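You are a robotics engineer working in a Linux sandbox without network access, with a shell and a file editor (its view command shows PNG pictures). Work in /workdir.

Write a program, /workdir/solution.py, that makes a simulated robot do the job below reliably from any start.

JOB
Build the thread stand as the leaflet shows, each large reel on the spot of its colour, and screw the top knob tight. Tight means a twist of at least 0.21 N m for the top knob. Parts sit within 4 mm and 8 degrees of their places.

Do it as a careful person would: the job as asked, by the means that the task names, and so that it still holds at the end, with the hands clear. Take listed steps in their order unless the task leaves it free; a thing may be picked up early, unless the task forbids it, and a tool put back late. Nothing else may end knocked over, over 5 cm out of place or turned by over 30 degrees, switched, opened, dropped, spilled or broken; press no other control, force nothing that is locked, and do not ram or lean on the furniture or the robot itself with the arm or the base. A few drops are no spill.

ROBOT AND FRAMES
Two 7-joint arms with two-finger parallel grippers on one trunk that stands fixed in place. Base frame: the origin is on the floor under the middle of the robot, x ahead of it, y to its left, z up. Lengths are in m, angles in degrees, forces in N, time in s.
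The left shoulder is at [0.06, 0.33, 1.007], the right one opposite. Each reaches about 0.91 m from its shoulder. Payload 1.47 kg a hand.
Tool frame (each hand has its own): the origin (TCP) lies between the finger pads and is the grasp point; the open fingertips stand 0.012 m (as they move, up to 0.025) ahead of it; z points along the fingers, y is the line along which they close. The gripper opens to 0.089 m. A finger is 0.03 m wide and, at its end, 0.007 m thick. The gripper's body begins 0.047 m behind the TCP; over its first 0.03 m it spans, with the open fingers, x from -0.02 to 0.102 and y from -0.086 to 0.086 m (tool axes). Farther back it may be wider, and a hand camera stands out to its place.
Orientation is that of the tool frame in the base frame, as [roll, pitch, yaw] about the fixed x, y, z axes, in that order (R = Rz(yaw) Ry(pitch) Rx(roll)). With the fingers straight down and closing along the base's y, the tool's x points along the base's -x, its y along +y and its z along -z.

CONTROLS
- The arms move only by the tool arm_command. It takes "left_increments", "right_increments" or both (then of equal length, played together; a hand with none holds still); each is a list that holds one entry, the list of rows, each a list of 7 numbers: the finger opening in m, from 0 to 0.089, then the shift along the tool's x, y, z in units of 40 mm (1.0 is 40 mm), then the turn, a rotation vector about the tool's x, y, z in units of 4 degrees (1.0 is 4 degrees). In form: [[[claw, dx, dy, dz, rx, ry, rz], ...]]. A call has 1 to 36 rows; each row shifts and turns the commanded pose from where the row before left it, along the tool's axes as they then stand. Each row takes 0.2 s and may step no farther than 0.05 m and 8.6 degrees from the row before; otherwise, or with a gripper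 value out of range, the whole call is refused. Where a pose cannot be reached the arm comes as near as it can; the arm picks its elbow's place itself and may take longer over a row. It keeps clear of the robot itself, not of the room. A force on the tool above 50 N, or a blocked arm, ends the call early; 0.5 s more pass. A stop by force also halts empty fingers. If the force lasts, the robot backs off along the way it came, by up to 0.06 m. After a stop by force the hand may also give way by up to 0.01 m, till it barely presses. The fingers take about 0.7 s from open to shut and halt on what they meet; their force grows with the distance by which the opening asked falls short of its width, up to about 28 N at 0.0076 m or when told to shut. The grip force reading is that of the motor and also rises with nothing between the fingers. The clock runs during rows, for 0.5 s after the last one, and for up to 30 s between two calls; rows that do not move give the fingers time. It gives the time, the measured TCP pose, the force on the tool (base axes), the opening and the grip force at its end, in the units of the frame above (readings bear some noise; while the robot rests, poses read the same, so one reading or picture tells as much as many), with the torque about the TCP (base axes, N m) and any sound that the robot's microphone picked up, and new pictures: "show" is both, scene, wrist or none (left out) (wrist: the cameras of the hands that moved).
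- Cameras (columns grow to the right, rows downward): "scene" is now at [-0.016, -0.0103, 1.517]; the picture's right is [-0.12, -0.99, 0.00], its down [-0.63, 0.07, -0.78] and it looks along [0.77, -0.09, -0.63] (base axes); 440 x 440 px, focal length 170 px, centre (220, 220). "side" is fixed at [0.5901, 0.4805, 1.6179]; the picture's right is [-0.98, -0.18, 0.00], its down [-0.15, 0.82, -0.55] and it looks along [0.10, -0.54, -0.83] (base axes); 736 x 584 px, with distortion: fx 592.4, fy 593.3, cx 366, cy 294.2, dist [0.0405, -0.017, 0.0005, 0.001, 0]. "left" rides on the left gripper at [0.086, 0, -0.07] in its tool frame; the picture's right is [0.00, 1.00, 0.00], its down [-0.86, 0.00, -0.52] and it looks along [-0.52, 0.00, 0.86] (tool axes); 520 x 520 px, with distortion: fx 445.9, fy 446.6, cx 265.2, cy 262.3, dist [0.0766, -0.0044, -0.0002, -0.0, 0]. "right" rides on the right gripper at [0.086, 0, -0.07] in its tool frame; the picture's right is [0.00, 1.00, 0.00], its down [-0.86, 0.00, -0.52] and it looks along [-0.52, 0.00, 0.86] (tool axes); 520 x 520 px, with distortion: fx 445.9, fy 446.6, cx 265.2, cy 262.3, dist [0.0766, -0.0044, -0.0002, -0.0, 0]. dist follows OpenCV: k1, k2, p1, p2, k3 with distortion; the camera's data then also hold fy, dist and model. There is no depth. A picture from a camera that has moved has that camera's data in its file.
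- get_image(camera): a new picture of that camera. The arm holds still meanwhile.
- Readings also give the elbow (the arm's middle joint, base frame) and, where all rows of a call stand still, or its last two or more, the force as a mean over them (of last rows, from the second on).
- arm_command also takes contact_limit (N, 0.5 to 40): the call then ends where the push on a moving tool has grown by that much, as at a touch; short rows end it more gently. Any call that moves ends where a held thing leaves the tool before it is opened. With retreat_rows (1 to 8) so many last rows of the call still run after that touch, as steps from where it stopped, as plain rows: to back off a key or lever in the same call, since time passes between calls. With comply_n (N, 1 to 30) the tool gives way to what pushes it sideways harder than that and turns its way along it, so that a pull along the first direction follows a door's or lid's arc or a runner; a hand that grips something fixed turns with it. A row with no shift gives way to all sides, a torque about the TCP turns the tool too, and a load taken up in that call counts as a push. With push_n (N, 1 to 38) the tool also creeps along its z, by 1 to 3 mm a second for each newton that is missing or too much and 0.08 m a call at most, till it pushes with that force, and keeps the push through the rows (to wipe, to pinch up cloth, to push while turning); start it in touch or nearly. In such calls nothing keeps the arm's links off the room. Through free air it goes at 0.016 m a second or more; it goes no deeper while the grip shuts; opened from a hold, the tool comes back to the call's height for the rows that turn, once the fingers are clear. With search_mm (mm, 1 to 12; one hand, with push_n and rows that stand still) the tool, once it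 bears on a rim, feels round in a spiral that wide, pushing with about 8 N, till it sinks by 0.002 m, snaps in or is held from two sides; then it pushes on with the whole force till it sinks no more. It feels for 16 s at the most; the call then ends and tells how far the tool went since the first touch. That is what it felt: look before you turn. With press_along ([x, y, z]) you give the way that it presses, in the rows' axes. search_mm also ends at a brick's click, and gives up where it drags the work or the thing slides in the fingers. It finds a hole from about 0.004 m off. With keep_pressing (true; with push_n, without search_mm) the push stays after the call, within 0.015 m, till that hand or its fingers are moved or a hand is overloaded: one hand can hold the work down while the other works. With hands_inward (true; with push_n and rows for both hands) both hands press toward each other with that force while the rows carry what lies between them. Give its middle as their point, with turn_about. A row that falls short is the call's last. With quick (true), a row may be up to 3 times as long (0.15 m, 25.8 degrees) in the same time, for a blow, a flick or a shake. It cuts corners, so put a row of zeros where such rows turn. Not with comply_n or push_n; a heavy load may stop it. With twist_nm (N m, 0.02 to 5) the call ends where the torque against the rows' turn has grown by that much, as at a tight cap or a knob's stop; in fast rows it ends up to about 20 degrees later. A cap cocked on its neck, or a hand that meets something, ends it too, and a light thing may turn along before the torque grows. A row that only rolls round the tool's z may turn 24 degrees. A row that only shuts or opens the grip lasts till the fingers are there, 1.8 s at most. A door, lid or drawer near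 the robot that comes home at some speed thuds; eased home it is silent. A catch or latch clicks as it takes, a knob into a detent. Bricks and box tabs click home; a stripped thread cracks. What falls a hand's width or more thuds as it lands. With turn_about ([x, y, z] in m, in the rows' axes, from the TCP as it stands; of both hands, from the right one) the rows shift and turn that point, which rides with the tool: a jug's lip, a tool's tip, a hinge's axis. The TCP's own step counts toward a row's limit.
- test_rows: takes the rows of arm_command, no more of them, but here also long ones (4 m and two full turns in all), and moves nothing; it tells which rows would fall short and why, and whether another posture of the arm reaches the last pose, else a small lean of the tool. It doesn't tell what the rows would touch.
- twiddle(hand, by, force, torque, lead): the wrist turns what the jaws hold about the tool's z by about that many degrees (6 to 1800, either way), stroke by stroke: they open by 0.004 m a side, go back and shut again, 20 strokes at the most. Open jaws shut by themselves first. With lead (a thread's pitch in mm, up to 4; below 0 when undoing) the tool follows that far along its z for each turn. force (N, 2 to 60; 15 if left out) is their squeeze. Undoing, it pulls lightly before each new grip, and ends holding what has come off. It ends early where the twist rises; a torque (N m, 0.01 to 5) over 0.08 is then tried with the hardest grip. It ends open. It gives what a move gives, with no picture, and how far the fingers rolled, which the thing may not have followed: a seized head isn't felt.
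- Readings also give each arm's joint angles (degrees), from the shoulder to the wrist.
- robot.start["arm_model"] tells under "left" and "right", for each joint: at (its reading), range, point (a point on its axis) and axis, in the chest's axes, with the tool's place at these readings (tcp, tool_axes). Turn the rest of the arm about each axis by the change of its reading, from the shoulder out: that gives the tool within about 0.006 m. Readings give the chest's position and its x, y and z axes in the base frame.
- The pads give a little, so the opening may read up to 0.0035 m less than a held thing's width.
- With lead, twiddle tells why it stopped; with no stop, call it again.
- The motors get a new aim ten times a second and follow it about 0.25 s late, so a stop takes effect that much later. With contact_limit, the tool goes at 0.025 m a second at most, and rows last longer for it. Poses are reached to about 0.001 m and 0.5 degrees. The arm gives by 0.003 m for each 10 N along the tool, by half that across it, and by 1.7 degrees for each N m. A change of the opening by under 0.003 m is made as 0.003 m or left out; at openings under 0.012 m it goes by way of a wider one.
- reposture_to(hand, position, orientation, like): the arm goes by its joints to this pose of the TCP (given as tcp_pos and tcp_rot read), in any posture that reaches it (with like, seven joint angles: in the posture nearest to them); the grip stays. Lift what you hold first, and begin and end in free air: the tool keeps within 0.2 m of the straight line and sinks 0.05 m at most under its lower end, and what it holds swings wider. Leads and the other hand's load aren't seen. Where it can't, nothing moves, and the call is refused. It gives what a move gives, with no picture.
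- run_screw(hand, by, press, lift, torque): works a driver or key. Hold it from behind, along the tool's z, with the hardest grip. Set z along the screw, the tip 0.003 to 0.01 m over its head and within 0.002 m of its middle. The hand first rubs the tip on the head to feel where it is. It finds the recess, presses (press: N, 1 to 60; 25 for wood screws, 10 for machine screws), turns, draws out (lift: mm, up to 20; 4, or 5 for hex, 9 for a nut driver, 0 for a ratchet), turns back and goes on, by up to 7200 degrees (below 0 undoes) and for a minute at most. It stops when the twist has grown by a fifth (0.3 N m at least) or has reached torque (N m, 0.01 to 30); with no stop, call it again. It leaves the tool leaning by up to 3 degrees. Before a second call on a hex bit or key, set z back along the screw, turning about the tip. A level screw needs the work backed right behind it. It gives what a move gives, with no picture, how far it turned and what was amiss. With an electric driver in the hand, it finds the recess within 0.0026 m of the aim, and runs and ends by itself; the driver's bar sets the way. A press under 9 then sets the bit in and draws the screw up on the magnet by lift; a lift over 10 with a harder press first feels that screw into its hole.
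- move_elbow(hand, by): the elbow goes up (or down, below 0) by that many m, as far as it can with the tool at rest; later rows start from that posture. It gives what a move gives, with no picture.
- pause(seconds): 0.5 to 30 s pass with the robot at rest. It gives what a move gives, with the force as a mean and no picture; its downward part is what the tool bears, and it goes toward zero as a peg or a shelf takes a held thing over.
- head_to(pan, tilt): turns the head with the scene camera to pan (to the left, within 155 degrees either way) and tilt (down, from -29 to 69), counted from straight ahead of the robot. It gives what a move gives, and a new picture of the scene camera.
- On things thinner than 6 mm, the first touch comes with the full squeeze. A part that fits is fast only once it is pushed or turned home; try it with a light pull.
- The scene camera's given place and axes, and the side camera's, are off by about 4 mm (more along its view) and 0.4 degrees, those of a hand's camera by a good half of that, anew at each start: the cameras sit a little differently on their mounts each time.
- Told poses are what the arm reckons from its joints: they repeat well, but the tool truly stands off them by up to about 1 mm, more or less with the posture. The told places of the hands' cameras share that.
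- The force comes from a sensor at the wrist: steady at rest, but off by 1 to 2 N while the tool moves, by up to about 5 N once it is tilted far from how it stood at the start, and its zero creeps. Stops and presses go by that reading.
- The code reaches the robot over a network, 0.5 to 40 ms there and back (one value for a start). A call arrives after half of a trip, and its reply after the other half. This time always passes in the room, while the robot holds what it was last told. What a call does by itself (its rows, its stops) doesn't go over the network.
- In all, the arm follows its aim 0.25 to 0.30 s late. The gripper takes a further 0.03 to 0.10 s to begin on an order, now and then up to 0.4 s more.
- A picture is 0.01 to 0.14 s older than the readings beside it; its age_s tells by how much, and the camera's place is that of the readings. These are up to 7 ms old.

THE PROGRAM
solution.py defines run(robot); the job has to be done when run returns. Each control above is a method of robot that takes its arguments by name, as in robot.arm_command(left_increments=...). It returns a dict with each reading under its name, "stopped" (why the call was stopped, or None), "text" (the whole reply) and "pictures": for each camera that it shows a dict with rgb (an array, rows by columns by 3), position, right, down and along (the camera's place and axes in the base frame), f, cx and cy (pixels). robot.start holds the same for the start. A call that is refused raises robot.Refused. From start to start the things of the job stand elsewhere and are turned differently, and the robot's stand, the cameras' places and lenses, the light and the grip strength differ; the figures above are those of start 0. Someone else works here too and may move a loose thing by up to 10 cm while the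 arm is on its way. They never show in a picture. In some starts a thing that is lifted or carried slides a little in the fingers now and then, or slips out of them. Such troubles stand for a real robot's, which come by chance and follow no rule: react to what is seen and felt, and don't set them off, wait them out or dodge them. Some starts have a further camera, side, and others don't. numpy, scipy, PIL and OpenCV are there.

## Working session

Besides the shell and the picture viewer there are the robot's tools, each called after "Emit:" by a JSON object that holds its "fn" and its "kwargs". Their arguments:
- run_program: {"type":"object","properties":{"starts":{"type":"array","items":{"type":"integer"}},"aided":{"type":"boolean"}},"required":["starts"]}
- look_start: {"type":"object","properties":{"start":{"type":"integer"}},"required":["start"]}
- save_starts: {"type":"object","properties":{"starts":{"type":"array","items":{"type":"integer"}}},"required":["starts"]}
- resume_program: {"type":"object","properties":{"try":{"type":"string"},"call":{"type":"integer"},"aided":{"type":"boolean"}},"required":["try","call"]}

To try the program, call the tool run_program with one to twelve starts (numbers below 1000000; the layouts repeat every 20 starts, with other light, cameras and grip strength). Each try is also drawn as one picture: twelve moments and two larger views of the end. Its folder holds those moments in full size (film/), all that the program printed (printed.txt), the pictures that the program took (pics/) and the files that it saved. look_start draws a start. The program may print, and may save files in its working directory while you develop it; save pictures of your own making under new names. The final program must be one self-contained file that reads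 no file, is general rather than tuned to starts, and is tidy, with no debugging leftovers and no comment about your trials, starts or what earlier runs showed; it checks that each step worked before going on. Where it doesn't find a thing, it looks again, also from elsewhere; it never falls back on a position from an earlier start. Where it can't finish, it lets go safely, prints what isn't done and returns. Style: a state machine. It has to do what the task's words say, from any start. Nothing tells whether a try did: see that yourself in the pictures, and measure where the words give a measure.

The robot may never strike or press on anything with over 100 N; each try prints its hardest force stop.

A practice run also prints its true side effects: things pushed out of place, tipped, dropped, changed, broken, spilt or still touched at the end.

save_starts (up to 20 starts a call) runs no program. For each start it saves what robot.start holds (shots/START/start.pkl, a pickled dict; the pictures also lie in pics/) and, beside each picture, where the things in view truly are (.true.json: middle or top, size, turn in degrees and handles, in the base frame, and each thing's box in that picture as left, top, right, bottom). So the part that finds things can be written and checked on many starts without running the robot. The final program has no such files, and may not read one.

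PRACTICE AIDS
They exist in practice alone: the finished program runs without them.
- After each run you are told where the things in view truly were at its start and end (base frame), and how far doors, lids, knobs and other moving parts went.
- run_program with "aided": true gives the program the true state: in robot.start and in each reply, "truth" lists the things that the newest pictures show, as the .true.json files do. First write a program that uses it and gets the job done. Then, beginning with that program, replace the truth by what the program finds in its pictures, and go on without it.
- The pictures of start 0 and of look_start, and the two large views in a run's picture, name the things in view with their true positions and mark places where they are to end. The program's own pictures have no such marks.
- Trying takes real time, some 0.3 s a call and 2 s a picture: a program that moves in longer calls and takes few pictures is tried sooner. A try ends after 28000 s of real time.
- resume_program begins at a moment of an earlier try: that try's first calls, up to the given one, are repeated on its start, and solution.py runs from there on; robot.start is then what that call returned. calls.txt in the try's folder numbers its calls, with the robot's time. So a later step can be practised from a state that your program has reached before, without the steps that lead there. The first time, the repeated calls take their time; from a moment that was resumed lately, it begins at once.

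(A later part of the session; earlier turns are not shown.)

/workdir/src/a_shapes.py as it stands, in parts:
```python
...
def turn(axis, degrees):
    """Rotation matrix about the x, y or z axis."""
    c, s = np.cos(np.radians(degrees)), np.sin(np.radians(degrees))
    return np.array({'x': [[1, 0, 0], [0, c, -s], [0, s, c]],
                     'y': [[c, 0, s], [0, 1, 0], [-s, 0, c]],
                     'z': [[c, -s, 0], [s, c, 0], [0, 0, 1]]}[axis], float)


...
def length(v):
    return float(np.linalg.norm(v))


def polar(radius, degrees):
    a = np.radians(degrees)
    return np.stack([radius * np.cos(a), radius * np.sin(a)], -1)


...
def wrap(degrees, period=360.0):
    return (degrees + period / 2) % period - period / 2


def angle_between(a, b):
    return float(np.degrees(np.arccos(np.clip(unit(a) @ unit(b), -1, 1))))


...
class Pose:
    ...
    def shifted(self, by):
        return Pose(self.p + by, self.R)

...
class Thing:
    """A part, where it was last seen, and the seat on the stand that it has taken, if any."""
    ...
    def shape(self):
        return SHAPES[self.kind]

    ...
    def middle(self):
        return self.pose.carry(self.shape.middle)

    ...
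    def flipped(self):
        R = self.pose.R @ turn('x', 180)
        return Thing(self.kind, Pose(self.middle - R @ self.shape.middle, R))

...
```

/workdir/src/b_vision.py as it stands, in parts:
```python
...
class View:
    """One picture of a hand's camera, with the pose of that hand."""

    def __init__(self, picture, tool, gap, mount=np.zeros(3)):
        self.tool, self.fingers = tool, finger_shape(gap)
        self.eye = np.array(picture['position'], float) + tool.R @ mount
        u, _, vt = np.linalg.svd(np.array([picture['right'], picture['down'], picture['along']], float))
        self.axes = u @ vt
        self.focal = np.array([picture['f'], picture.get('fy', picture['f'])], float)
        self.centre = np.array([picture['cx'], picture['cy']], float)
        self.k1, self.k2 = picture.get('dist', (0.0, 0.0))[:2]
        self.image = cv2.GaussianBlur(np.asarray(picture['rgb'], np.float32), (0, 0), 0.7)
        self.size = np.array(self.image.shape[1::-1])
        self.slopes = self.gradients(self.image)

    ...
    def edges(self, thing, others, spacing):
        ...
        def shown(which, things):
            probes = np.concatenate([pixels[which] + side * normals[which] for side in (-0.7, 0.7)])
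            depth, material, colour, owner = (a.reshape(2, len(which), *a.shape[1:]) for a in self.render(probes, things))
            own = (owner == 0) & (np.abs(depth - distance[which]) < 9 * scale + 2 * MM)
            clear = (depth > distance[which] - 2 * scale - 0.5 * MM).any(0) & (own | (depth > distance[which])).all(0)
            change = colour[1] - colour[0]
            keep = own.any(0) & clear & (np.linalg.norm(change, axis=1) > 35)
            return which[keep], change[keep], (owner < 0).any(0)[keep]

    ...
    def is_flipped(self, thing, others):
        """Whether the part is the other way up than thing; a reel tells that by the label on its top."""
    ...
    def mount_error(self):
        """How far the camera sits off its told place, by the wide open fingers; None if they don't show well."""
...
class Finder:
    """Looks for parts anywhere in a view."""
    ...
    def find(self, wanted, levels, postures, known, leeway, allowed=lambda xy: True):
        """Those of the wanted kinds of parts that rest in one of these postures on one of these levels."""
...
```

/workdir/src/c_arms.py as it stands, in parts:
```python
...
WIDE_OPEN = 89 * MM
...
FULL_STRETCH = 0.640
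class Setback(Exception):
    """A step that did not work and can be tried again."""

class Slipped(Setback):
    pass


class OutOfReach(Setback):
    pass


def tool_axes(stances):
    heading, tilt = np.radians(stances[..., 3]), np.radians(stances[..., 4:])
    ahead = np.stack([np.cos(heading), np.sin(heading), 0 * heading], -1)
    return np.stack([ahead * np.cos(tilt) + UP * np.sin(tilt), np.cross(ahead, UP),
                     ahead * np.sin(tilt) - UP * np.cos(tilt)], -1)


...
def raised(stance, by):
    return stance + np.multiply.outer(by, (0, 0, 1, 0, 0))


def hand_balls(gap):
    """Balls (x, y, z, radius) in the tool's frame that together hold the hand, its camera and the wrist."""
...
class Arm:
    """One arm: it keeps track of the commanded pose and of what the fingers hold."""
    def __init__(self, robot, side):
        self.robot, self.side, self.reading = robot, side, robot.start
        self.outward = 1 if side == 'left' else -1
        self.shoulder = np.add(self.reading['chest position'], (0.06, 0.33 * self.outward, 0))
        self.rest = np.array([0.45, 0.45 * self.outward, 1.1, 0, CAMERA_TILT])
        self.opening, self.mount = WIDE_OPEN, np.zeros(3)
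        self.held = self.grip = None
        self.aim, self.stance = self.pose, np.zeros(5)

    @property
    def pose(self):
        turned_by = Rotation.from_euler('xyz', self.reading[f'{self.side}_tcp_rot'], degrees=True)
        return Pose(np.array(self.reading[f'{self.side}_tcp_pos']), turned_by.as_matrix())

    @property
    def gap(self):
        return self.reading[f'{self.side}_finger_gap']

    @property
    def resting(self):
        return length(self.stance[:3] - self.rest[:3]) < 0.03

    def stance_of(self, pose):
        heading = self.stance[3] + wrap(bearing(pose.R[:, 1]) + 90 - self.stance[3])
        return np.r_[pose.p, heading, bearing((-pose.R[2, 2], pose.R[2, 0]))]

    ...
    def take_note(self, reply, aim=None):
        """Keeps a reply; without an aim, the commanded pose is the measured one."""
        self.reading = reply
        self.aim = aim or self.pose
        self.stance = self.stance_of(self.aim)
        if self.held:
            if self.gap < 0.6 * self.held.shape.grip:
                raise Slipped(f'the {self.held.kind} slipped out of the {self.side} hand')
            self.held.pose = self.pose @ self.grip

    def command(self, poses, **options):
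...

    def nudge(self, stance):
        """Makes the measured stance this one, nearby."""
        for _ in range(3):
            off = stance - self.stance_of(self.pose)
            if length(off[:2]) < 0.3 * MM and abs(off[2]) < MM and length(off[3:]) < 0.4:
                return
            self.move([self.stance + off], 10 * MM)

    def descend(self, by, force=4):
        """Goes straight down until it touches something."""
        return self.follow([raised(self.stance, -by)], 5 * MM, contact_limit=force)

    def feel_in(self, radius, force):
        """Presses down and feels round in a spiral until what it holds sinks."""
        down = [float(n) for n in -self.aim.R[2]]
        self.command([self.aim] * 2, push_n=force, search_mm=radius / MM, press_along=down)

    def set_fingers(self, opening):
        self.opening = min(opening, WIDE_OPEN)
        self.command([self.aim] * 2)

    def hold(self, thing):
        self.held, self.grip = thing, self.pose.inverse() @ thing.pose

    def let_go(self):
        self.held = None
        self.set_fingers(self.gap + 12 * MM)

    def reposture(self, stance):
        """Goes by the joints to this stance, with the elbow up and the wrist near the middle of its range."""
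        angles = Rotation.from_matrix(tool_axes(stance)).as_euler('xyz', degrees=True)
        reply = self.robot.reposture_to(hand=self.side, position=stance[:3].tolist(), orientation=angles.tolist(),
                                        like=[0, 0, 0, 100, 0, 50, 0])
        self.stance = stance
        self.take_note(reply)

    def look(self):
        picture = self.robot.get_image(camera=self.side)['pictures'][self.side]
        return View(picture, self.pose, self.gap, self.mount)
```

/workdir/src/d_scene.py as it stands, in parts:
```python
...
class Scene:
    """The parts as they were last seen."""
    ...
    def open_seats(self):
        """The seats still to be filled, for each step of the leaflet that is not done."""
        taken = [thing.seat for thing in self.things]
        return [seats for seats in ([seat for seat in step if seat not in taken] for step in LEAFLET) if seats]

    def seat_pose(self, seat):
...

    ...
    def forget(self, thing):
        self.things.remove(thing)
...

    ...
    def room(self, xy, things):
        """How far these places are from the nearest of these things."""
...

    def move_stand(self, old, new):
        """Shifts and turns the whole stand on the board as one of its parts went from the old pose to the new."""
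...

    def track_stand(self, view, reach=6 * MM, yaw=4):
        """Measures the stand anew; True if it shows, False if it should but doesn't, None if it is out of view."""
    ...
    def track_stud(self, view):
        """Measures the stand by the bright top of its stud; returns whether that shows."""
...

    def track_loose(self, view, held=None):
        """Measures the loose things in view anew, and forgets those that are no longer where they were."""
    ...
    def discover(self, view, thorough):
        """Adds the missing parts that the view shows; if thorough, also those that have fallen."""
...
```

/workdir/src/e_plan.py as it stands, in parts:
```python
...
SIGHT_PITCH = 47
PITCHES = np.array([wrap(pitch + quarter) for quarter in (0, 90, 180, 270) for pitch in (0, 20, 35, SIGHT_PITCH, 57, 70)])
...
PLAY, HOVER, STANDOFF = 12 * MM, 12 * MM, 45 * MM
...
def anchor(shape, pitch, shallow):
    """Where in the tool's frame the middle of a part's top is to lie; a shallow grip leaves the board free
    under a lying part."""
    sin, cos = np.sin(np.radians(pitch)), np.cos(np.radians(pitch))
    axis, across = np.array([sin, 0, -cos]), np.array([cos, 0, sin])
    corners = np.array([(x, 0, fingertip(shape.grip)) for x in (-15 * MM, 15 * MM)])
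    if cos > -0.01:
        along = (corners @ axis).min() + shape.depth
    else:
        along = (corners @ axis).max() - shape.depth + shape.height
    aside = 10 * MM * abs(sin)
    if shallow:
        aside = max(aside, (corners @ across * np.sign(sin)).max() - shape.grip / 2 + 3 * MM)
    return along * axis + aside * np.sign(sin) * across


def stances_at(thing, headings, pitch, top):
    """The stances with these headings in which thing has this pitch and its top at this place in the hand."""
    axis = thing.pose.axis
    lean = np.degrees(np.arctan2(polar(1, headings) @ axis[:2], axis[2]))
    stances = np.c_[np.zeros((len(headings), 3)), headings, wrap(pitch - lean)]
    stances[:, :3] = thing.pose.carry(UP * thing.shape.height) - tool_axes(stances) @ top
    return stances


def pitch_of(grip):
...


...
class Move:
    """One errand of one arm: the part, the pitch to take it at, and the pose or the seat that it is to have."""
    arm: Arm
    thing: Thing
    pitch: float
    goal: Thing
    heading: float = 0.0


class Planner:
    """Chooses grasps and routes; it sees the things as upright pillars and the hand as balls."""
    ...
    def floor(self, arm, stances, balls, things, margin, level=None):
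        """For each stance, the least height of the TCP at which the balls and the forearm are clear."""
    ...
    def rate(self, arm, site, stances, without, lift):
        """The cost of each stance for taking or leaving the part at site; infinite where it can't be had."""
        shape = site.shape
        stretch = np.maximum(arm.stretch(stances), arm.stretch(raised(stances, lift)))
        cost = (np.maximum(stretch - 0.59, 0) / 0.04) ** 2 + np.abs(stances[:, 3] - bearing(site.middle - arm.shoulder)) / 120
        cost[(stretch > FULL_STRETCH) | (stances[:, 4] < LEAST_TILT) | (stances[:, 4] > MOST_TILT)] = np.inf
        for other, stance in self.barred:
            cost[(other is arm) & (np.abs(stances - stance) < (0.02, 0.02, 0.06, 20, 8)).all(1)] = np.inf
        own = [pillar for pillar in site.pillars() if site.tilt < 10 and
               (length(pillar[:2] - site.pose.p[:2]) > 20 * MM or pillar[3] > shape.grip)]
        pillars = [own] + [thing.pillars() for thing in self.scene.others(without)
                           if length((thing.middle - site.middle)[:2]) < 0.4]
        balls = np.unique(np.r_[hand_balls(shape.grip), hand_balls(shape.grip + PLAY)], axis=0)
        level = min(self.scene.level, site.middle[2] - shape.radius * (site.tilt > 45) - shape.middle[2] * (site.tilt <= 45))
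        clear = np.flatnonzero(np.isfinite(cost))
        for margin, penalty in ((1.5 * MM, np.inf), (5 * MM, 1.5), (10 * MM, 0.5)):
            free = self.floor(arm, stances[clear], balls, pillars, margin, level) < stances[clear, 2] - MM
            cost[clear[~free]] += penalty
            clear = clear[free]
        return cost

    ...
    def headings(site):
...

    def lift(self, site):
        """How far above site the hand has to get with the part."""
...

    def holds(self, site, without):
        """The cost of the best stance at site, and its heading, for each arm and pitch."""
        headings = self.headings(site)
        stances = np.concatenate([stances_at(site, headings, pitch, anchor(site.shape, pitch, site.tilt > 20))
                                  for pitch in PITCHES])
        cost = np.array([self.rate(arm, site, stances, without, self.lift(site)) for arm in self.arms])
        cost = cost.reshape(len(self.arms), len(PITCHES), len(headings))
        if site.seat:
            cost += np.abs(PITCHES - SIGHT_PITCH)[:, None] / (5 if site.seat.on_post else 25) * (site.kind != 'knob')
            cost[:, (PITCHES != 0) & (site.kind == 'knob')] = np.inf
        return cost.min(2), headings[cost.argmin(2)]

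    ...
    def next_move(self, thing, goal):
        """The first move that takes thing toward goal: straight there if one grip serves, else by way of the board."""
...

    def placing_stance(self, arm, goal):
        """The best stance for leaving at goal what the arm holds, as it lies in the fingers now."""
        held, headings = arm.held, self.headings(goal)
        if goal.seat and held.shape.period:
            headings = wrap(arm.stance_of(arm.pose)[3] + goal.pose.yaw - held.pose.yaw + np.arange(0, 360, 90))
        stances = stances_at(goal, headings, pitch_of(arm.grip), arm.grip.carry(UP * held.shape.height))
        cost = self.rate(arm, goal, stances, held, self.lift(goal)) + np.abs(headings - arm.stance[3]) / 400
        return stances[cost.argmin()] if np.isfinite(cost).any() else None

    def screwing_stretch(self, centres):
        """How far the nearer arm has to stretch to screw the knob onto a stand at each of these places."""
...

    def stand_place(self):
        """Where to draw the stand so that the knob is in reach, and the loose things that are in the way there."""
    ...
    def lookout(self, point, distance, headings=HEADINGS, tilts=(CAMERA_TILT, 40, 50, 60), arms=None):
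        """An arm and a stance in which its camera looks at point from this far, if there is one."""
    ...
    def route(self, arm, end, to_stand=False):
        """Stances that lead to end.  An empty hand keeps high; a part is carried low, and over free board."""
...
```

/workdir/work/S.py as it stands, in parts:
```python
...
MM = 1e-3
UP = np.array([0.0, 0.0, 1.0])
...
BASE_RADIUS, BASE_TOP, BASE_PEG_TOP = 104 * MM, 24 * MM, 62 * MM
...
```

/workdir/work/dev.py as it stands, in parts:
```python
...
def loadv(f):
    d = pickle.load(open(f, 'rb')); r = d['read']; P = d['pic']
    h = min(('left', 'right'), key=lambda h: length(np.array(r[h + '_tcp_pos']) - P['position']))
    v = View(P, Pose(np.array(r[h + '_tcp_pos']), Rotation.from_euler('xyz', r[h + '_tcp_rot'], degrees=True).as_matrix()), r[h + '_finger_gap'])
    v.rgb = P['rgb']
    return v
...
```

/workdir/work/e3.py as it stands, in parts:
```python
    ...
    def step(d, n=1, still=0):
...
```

```bash
cd /workdir; cat > src/f_job.py <<'E'


# ---------------------------------------------------------------- the job

LOOKOUTS = [(0.75, 0), (0.7, 0.25), (0.7, -0.25), (0.6, 0.13), (0.6, -0.13), (0.6, 0.4), (0.6, -0.4),
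            (0.88, 0.17), (0.88, -0.17), (0.8, 0.45), (0.8, -0.45), (0.45, 0.25), (0.45, -0.25)]
SURVEY_HEIGHT, SURVEY_DISTANCE = 1.2, 0.45
THREAD_PITCH, TIGHTENING_TWIST = 1.0, 0.33
MOST_SETBACKS, MOST_MOVES = 20, 50


class Job:
    """The state machine.  Each state is a method that does one step, checks it, and returns the next state."""

    def __init__(self, robot):
        self.robot, self.scene = robot, Scene()
        self.arms = [Arm(robot, 'left'), Arm(robot, 'right')]
        self.planner = Planner(self.scene, self.arms)
        self.move, self.moves, self.setbacks, self.surveys = None, 0, 0, 0
        self.stand_in_doubt = False

    def run(self):
        state = self.prepare
        while state:
            try:
                state = state()
            except (Setback, self.robot.Refused) as trouble:
                print(f'Setback: {trouble}')
                self.setbacks += 1
                if isinstance(trouble, OutOfReach) and self.move:
                    self.planner.barred.append((self.move.arm, self.move.stance))
                state = self.recover if self.setbacks < MOST_SETBACKS else self.finish

    # what several states need

    def park(self, arm):
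        if not arm.resting:
            arm.move(self.planner.route(arm, arm.rest))

    def travel(self, arm, stance, opening):
        for other in self.arms:
            if other is not arm:
                self.park(other)
        if opening > arm.opening:
            self.rise(arm)
        arm.opening = min(opening, WIDE_OPEN)
        arm.move(self.planner.route(arm, stance))

    def rise(self, arm):
        """Takes the hand straight up, clear of the things round it."""
        if self.scene.level:
            pillars = [thing.pillars() for thing in self.scene.others(arm.held)]
            least = self.planner.floor(arm, arm.stance[None], hand_balls(WIDE_OPEN), pillars, 10 * MM)[0] + 15 * MM
            if least > arm.stance[2]:
                arm.move([raised(arm.stance, least - arm.stance[2])])

    def look_at(self, point, distance, **choice):
        arm, stance = self.planner.lookout(point, distance, **choice)
        if not arm:
            return None
        self.travel(arm, stance, WIDE_OPEN)
        return arm.look()

    def look_down(self, xy):
        return self.look_at(np.r_[xy, self.scene.level or SURVEY_HEIGHT - SURVEY_DISTANCE], SURVEY_DISTANCE)

    def keep_track(self, view, but=None):
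        """Notes what a picture shows of the stand and the loose things; returns whether the stand shows."""
        shows = self.scene.track_stand(view)
        self.scene.track_loose(view, but)
        return shows

    def grasp_stance(self):
        move = self.move
        foot = anchor(move.thing.shape, move.pitch, move.thing.tilt > 20)
        heading = min(self.planner.headings(move.thing), key=lambda h: abs(wrap(h - move.heading)))
        move.stance = stances_at(move.thing, np.array([heading]), move.pitch, foot)[0]
        return move.stance

    def placing_stance(self):
        """The stance, near the present heading, in which the held part has its goal's pose."""
        arm, goal = self.move.arm, self.move.goal
        heading = arm.stance_of(arm.pose)[3]
        if goal.seat and goal.shape.period:
            heading += wrap(goal.pose.yaw - arm.held.pose.yaw, goal.shape.period)
        return stances_at(goal, np.array([heading]), pitch_of(arm.grip), arm.grip.p)[0]

    def measure_grip(self, view):
        """Measures how the part lies in the fingers, where it may have slid or swung."""
        arm, thing = self.move.arm, self.move.thing
        others, pad = self.scene.others(thing), arm.pose.carry(UP * 10 * MM)
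        fit = view.fit(thing, others, 3 * MM, (3 * MM, 2, 4))
        if fit.score < 0.75:
            fits = [fit]
            for pitch, sunk in itertools.product((0, -7, 7, -15, 15), (0, 6 * MM, 12 * MM)):
                swung = Pose(pad, Rotation.from_rotvec(pitch * arm.pose.R[:, 1], degrees=True).as_matrix())
                guess = Thing(thing.kind, (swung @ thing.pose.shifted(-pad)).shifted(-sunk * UP))
                fits.append(view.fit(guess, others, 6 * MM, (4 * MM, 4, 4)))
            fit = max(fits, key=lambda f: f.evidence * (1.2 if f is fits[0] else 1))
        if fit.score > 0.45:
            thing.pose = fit.pose
            arm.hold(thing)

    # getting ready

    def prepare(self):
        """Turns both hands so that their cameras face the work."""
        for arm in self.arms * 2:
            if not arm.resting:
                try:
                    arm.reposture(arm.rest)
                except self.robot.Refused:
                    continue
        if not all(arm.resting for arm in self.arms):
            print('The arms cannot get ready.')
            return self.finish
        return self.find_base

    def find_base(self):
        """Finds the base, and by its size in the picture the height of the board."""
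        scene = self.scene
        for xy in LOOKOUTS:
            view = self.look_down(xy)
            found = view and Finder(view).find(['base'], np.arange(0.6, 0.93, 0.008), Finder.UPRIGHT, [], (0.02, 0.2, 5))
            view = found and self.look_at(found[0].pose.p, 0.4)
            fit = view and view.fit(found[0], [], 8 * MM, (0.02, 0.1, 5))
            if fit and fit.score > 0.6:
                scene.level = fit.pose.p[2]
                scene.add([Thing('base', Pose(fit.pose.p, turn('z', fit.pose.yaw)))])
                return self.survey
        print('The base is nowhere to be seen.')
        return self.finish

    def find_stand(self):
        """Finds the stand again after it was moved."""
        for offset in [(0, 0), *polar(0.08, np.arange(0, 360, 90))]:
            view = self.look_down(self.scene.base.pose.p[:2] + offset)
            if view and any(self.scene.track_stand(view, reach, yaw) for reach, yaw in ((0.01, 4), (0.13, 30))):
                self.keep_track(view)
                self.stand_in_doubt = False
                return self.choose
        print('The stand is nowhere to be seen.')
        return self.finish

    def survey(self):
        """Looks for the missing parts, first where they were last seen and then all over the board."""
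        scene = self.scene
        near = [scene.last_seen[kind][:2] for kind in scene.missing if kind in scene.last_seen]
        places = sorted(LOOKOUTS, key=lambda xy: length(xy - near[0])) if near else LOOKOUTS
        for count, xy in enumerate(near + places):
            close = count < len(near) and self.look_at(np.r_[xy, scene.level], 0.33)
            view = close or self.look_down(xy)
            if view:
                if self.keep_track(view) is False:
                    scene.track_stand(view, 0.13, 30)
                scene.discover(view, thorough=bool(near) or count > 3 or self.surveys > 0)
            if not scene.missing:
                self.surveys = 0
                return self.examine
        self.surveys += 1
        if self.surveys < 2:
            return self.survey
        print('Not found: ' + ', '.join(scene.missing))
        return self.finish

    def examine(self):
        """Looks closely at one end of each part that lies on its side, to tell its top from its bottom."""
        scene = self.scene
        for thing in scene.loose:
            if 20 < thing.tilt < 160:
                view = self.look_at(thing.middle, 0.2, headings=self.planner.headings(thing), tilts=(60, 0, 55, 10))
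                fit = view and view.fit(thing, scene.others(thing), 10 * MM, (3 * MM, 8, 10))
                if fit and fit.score > 0.5:
                    thing.pose = fit.pose
                    if view.is_flipped(thing, scene.others(thing)):
                        thing.pose = thing.flipped().pose
        return self.choose

    # choosing

    def choose(self):
        """Decides on the next move: to draw the stand into reach, or to fill a seat of the leaflet's next step."""
        scene, planner = self.scene, self.planner
        self.move = None
        if self.stand_in_doubt:
            return self.find_stand
        if scene.missing:
            return self.survey
        if not scene.open_seats():
            return self.inspect
        self.moves += 1
        if planner.screwing_stretch(scene.base.pose.p[None, :2])[0] > FULL_STRETCH - 5 * MM:
            self.move = planner.drawing_move()
        else:
            self.move = planner.seating_move(scene.open_seats()[0])
        if not self.move or self.moves > MOST_MOVES:
            print('No way to go on was found.')
            return self.finish
        return self.approach

    # one move

    def approach(self):
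        """Stops just short of the part and makes sure that it is still there, and which way up."""
        scene, arm, thing = self.scene, self.move.arm, self.move.thing
        self.travel(arm, raised(self.grasp_stance(), STANDOFF), thing.shape.grip + PLAY)
        view = arm.look()
        shows = self.keep_track(view, but=thing)
        if thing in scene.stand:
            self.stand_in_doubt = not shows
            return self.grasp if shows else self.choose
        fit = view.fit(thing, scene.others(thing), 6 * MM, (3 * MM, 0.3 if thing.tilt < 3 else 4, 5))
        if fit.score < 0.5:
            scene.forget(thing)
            return self.choose
        thing.pose = fit.pose
        if thing.tilt < 20 and thing.shape.paint and view.is_flipped(thing, scene.others(thing)):
            thing.pose = thing.flipped().pose
            return self.choose
        return self.grasp

    def grasp(self):
        arm, thing = self.move.arm, self.move.thing
        stance = self.grasp_stance()
        arm.nudge(raised(stance, STANDOFF), 1.2 * MM)
        if arm.descend(STANDOFF) and arm.pose.p[2] > stance[2] + 3 * MM:
            raise Setback(f'the fingers met something above the {thing.kind}')
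        arm.set_fingers(0)
        if not -6 * MM < arm.gap - thing.shape.grip < 4 * MM:
            raise Setback(f'the fingers did not get the {thing.kind}')
        if thing in self.scene.stand:
            return self.draw
        aside = arm.pose.R[:, 1]
        thing.pose = thing.pose.shifted(aside * (aside @ (arm.pose.p - thing.middle)))
        arm.hold(thing)
        return self.carry

    def draw(self):
        """Slides the stand over the board."""
        arm, base, goal = self.move.arm, self.scene.base, self.move.goal
        start = arm.pose.p
        try:
            arm.move([arm.stance + np.r_[(goal.pose.p - self.move.thing.pose.p)[:2], 0, 0, 0]], 10 * MM)
        finally:
            self.scene.move_stand(base.pose, base.pose.shifted(arm.pose.p - start))
            self.stand_in_doubt = True
        arm.let_go()
        return self.choose

    def carry(self):
        move, planner = self.move, self.planner
        stance = planner.placing_stance(move.arm, move.goal)
        if stance is None:
            raise Setback(f'there is no room to put down the {move.thing.kind}')
        move.stance = stance
        hover = raised(stance, planner.lift(move.goal) if move.goal.seat else HOVER)
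        move.arm.move(planner.route(move.arm, hover, to_stand=bool(move.goal.seat)))
        return self.align

    def align(self):
        """Measures the held part and its seat in one picture and brings the one over the other."""
        scene, arm, goal = self.scene, self.move.arm, self.move.goal
        for _ in range(4):
            view = arm.look()
            self.measure_grip(view)
            if goal.seat:
                shows = scene.track_stand(view)
                if goal.seat.on_post and goal.kind != 'knob':
                    shows = scene.track_stud(view) or shows
                if not shows:
                    self.stand_in_doubt = True
                    raise Setback('the stand is not where it was')
                goal.pose = scene.seat_pose(goal.seat)
            hover = raised(self.placing_stance(), self.planner.lift(goal) if goal.seat else HOVER)
            off = hover - arm.stance_of(arm.pose)
            arm.nudge(hover, 0.3 * MM if goal.seat else 2 * MM)
            if length(off[:2]) < 3 * MM and length(off[3:]) < 2:
                return self.lower
        raise Setback(f'the {goal.kind} cannot be brought over its place')

    def lower(self):
        """Lowers the part by touch until it bears on its seat, feeling for the hole if it stops short."""
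        arm, goal = self.move.arm, self.move.goal
        seated = self.placing_stance()[2]
        for _ in range(4):
            arm.descend(arm.stance[2] - seated + 4 * MM)
            short = arm.pose.p[2] - seated
            if goal.seat and goal.kind == 'knob':
                return self.screw
            if short < 2.5 * MM or (not goal.seat and short < 6 * MM):
                return self.release
            if goal.seat:
                arm.feel_in(2 * MM if goal.seat.on_post else 4 * MM, 6)
        raise Setback(f'the {goal.kind} does not go down to its place')

    def screw(self):
        arm = self.move.arm
        arm.held = None
        for _ in range(6):
            reply = self.robot.twiddle(hand=arm.side, by=1080, lead=THREAD_PITCH, torque=TIGHTENING_TWIST)
            arm.opening = reply[f'{arm.side}_finger_gap']
            arm.take_note(reply)
            if reply['stopped']:
                break
        return self.release

    def release(self):
        """Lets go, draws back, and checks that the part sits where it should."""
        scene, arm, thing, goal = self.scene, self.move.arm, self.move.thing, self.move.goal
        arm.let_go()
        thing.pose = goal.pose
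        arm.move([raised(arm.stance, STANDOFF)])
        view = arm.look()
        thing.seat = goal.seat
        self.keep_track(view, but=thing)
        fit = view.fit(thing, scene.others(thing), 5 * MM, (10 * MM, 1, 4))
        if fit.score < 0.45:
            scene.forget(thing)
        elif goal.seat and length(fit.pose.p - thing.pose.p) < 4 * MM and angle_between(fit.pose.axis, UP) < 5:
            thing.pose = Pose(np.r_[fit.pose.p[:2], thing.pose.p[2]], turn('z', fit.pose.yaw))
            print(f'The {goal.seat.name} is in place.')
        else:
            thing.pose, thing.seat = fit.pose, None
        return self.choose

    # troubles and the end

    def recover(self):
        """After a setback: puts back what is still held, frees the hand, and forgets what is no longer sure."""
        scene, move = self.scene, self.move
        self.move = None
        for arm in self.arms:
            if arm.held and not arm.has_slipped:
                self.move = self.planner.putting_back(arm)
                if self.move:
                    return self.carry
                self.put_down(arm)
            elif arm.held or arm.opening < arm.gap + 2 * MM:
                arm.let_go()
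            if move and move.arm is arm:
                if move.thing in scene.loose:
                    scene.forget(move.thing)
                arm.move([raised(arm.stance, 20 * MM)])
        return self.choose if scene.base else self.find_base

    def put_down(self, arm):
        arm.descend(arm.stance[2] - self.scene.level)
        arm.let_go()

    def inspect(self):
        """Looks the finished stand over."""
        scene = self.scene
        view = self.look_at(scene.base.pose.carry(UP * COLUMN_TOP), 0.3)
        if view:
            scene.track_stand(view)
            for thing in scene.others(scene.base):
                fit = view.fit(thing, scene.others(thing), 3 * MM, (2 * MM, 0.5, 4))
                if fit.in_view > 0.6 and fit.score < 0.3:
                    print(f'The {thing.seat.name} no longer shows in its place.')
        return self.finish

    def finish(self):
        """Lets go of everything, takes the hands clear and tells what is not done."""
        for arm in self.arms:
            try:
                if arm.held and not arm.has_slipped:
                    self.put_down(arm)
                elif arm.held or arm.opening < arm.gap:
                    arm.let_go()
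                self.park(arm)
            except (Setback, self.robot.Refused) as trouble:
                print(f'The {arm.side} arm stays where it is: {trouble}')
        undone = [seat.name for step in self.scene.open_seats() for seat in step]
        print('Not done: ' + ', '.join(undone) if undone else 'The stand is built and its knob is tight.')


def run(robot):
    Job(robot).run()
E
python3 - <<'E'
s=open('/workdir/src/e_plan.py').read()
s=s.replace('''    """Where in the tool's frame the middle of a part's top is to lie; a shallow grip leaves the board free
    under a lying part."""''','''    """Where in the tool's frame the middle of a part's foot is to lie.  The fingers take the end that is nearer
    to the hand; a shallow grip keeps them off the board beside a lying part."""''')
s=s.replace("along = (corners @ axis).min() + shape.depth\n","along = (corners @ axis).min() + shape.depth - shape.height\n").replace("- shape.depth + shape.height\n","- shape.depth\n")
s=s.replace("def stances_at(thing, headings, pitch, top):","def stances_at(thing, headings, pitch, foot):").replace("and its top at this place","and its foot at this place")
s=s.replace("thing.pose.carry(UP * thing.shape.height) - tool_axes(stances) @ top","thing.pose.p - tool_axes(stances) @ foot")
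s=s.replace("arm.grip.carry(UP * held.shape.height))","arm.grip.p)")
s=s.replace("    heading: float = 0.0\n","    heading: float = 0.0\n    stance: np.ndarray = field(default_factory=lambda: np.zeros(5))\n")
s=s.replace('''    def placing_stance(self, arm, goal):''','''    def seating_move(self, seats):
        """The next move for these seats: the nearest part first, to the farthest seat that takes it."""
        scene = self.scene
        parts = sorted((thing for thing in scene.loose if thing.kind in [seat.kind for seat in seats]),
                       key=lambda thing: length((thing.middle - scene.base.pose.p)[:2]))
        for thing in parts:
            goals = [Thing(seat.kind, scene.seat_pose(seat), seat) for seat in seats if seat.kind == thing.kind]
            for goal in sorted(goals, key=lambda goal: -length(goal.pose.p[:2])):
                move = self.next_move(thing, goal)
                if move:
                    return move
        crowded = np.array([parts[0].middle[:2], scene.base.pose.p[:2]])
        return self.clearing_move([thing for thing in scene.others(parts[0], *scene.stand)
                                   if scene.room(crowded[0], [thing]) < 0.08], crowded)

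    def clearing_move(self, things, places):
        """A move that takes one of these things away from these places."""
        for thing in things:
            spots = [xy for xy in self.spots(thing)
                     if np.linalg.norm(places - xy, axis=1).min() > BASE_RADIUS + thing.shape.radius + 30 * MM]
            for xy in spots[:30:5]:
                move = self.next_move(thing, Thing.resting(thing.kind, xy, self.scene.level, np.eye(3)))
                if move:
                    return move
        return None

    def drawing_move(self):
        """The move that slides the stand to where its knob is in reach, or one that clears the way for that."""
        scene = self.scene
        place, in_the_way = self.stand_place()
        if place is None:
            return None
        if in_the_way:
            return self.clearing_move(in_the_way, np.linspace(scene.base.pose.p[:2], place, 5))
        handle = max((thing for thing in scene.stand if thing is scene.base or thing.seat.on_post),
                     key=lambda thing: thing.pose.p[2])
        goal = Thing(handle.kind, handle.pose.shifted(np.r_[place - scene.base.pose.p[:2], 0]))
        cost, heading = self.holds(handle, handle)
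        cost = cost + self.holds(goal, *scene.stand)[0] + np.abs(PITCHES - SIGHT_PITCH) / 25
        arm, pitch = np.unravel_index(cost.argmin(), cost.shape)
        return Move(self.arms[arm], handle, PITCHES[pitch], goal, heading[arm, pitch]) if np.isfinite(cost).any() else None

    def putting_back(self, arm):
        """A move that stands what the arm holds on a free spot nearby."""
        for xy in self.spots(arm.held)[:40]:
            goal = Thing.resting(arm.held.kind, xy, self.scene.level, np.eye(3))
            if self.placing_stance(arm, goal) is not None:
                return Move(arm, arm.held, pitch_of(arm.grip), goal)
        return None

    def placing_stance(self, arm, goal):''')
s=s.replace("def holds(self, site, without):","def holds(self, site, *without):").replace("self.scene.others(without)","self.scene.others(*without)").replace("stances, held, self.lift(goal))","stances, [held], self.lift(goal))")
open('/workdir/src/e_plan.py','w').write(s)
s=open('/workdir/src/c_arms.py').read()
s=s.replace("        self.opening, self.mount = WIDE_OPEN, np.zeros(3)\n","        self.opening, self.mount_errors = WIDE_OPEN, []\n")
s=s.replace('''        picture = self.robot.get_image(camera=self.side)['pictures'][self.side]
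        return View(picture, self.pose, self.gap, self.mount)
''','''        """A new view.  The first few with the fingers wide open also tell how the camera sits on its mount."""
        picture = self.robot.get_image(camera=self.side)['pictures'][self.side]
        if self.gap > WIDE_OPEN - 0.6 * MM and len(self.mount_errors) < 3:
            error = View(picture, self.pose, self.gap, np.zeros(3)).mount_error()
            self.mount_errors += [] if error is None else [error]
        return View(picture, self.pose, self.gap, np.median(self.mount_errors or [np.zeros(3)], axis=0))
''')
s=s.replace('''        if self.held:
            if self.gap < 0.6 * self.held.shape.grip:
                raise Slipped(f'the {self.held.kind} slipped out of the {self.side} hand')
            self.held.pose = self.pose @ self.grip
''','''        if self.held:
            self.held.pose = self.pose @ self.grip
            if self.has_slipped:
                raise Setback(f'the {self.held.kind} slipped out of the {self.side} hand')
''')
s=s.replace('''class Slipped(Setback):
    pass


class OutOfReach(Setback):
    pass
''','''class OutOfReach(Setback):
    """A stance that the arm cannot take after all."""
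''')
s=s.replace('''    @property
    def resting(self):''','''    @property
    def has_slipped(self):
        return self.gap < 0.6 * self.held.shape.grip

    @property
    def resting(self):''')
s=s.replace("def nudge(self, stance):","def nudge(self, stance, within):").replace("if length(off[:2]) < 0.3 * MM and abs(off[2]) < MM and","if length(off[:2]) < within and abs(off[2]) < 1.5 * MM and")
open('/workdir/src/c_arms.py','w').write(s)
s=open('/workdir/src/b_vision.py').read()
s=s.replace("< 9 * scale + 2 * MM)","< 25 * scale + 2 * MM)").replace("gap, mount=np.zeros(3)):","gap, mount):")
open('/workdir/src/b_vision.py','w').write(s)
s=open('/workdir/work/dev.py').read()
s=s.replace("r[h + '_finger_gap'])","r[h + '_finger_gap'], np.array(d.get('mount', np.zeros(3))))")
open('/workdir/work/dev.py','w').write(s)
E
python3 work/t8.py | cut -c1-220
```

```text
green held 0.82 146 [4.6 0.1 7.1] tilt 1.0 flip False | again 0.9 [0.2 0.5 0.2] | carrier 0.87 366 0.4 base(666,-42,0.8;t0 y-0) 
red held 0.86 161 [ 2.6 -0.2  7.3] tilt 0.4 flip False | again 0.85 [0.6 0.  0.3] | carrier 0.92 811 0.7 base(662,-44,0.7;t0 y-2) 
blue held 0.91 306 [ 4.6 -0.1  3. ] tilt 0.7 flip False | again 0.88 [-0.1 -0.1 -0.3] | carrier 0.97 276 0.23 base(661,-44,-0.5;t0 y-2) 
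   found [('yellow(684,-72,41.5;t91 y45)', np.False_)]
black held 0.85 166 [ 2.8 -0.   6.7] tilt 0.7 flip False | again 0.83 [-0.2 -0.5 -0.2] | carrier 0.81 419 0.4 base(661,-45,0.4;t0 y-2) 
   found [('yellow(684,-72,40.8;t90 y45)', False)]
column held 0.97 126 [ 2.6 -0.1  8.5] tilt 0.3 flip False | again 0.89 [ 0.3  0.1 -0.3] | carrier 0.78 140 0.5 base(661,-44,0.7;t0 y-2) 
     stud 1.0 26 1.0 [ 0.7 -0.1  0.1] off [-3.2 -3.8]
tier held 0.91 284 [-0.7 -0.3 12.4] tilt 0.3 flip False | again 0.92 [0.2 0.  0.3] | carrier 0.38 13 0.08 base(661,-44,0.4;t0 y-2) 
     stud 1.0 15 0.58 [0.3 0.9 0. ] off [-4.7 -4.7]
small1 held 0.79 184 [ 0.8 -0.4  8.4] tilt 0.8 flip False | again 0.69 [ 0.   0.3 -0.2] | carrier 0.78 110 0.44 tier(661,-43,100.0;t0 y-4) 
   found []
small3 held 0.81 182 [ 1.1 -0.1  8.8] tilt 0.2 flip False | again 0.56 [-0.1 -0.5 -0.9] | carrier 0.68 230 0.75 tier(661,-43,99.6;t0 y-5) 
   found []
cushion held 0.85 301 [ 9.1 -0.1  2.3] tilt 0.4 flip False | again 0.92 [ 0.4  0.3 -0.1] | carrier 0.76 38 0.22 tier(660,-41,99.9;t0 y-5) 
     stud 1.0 26 1.0 [-1.1  1.7  0.1] off [-5.8 -4.5]
```

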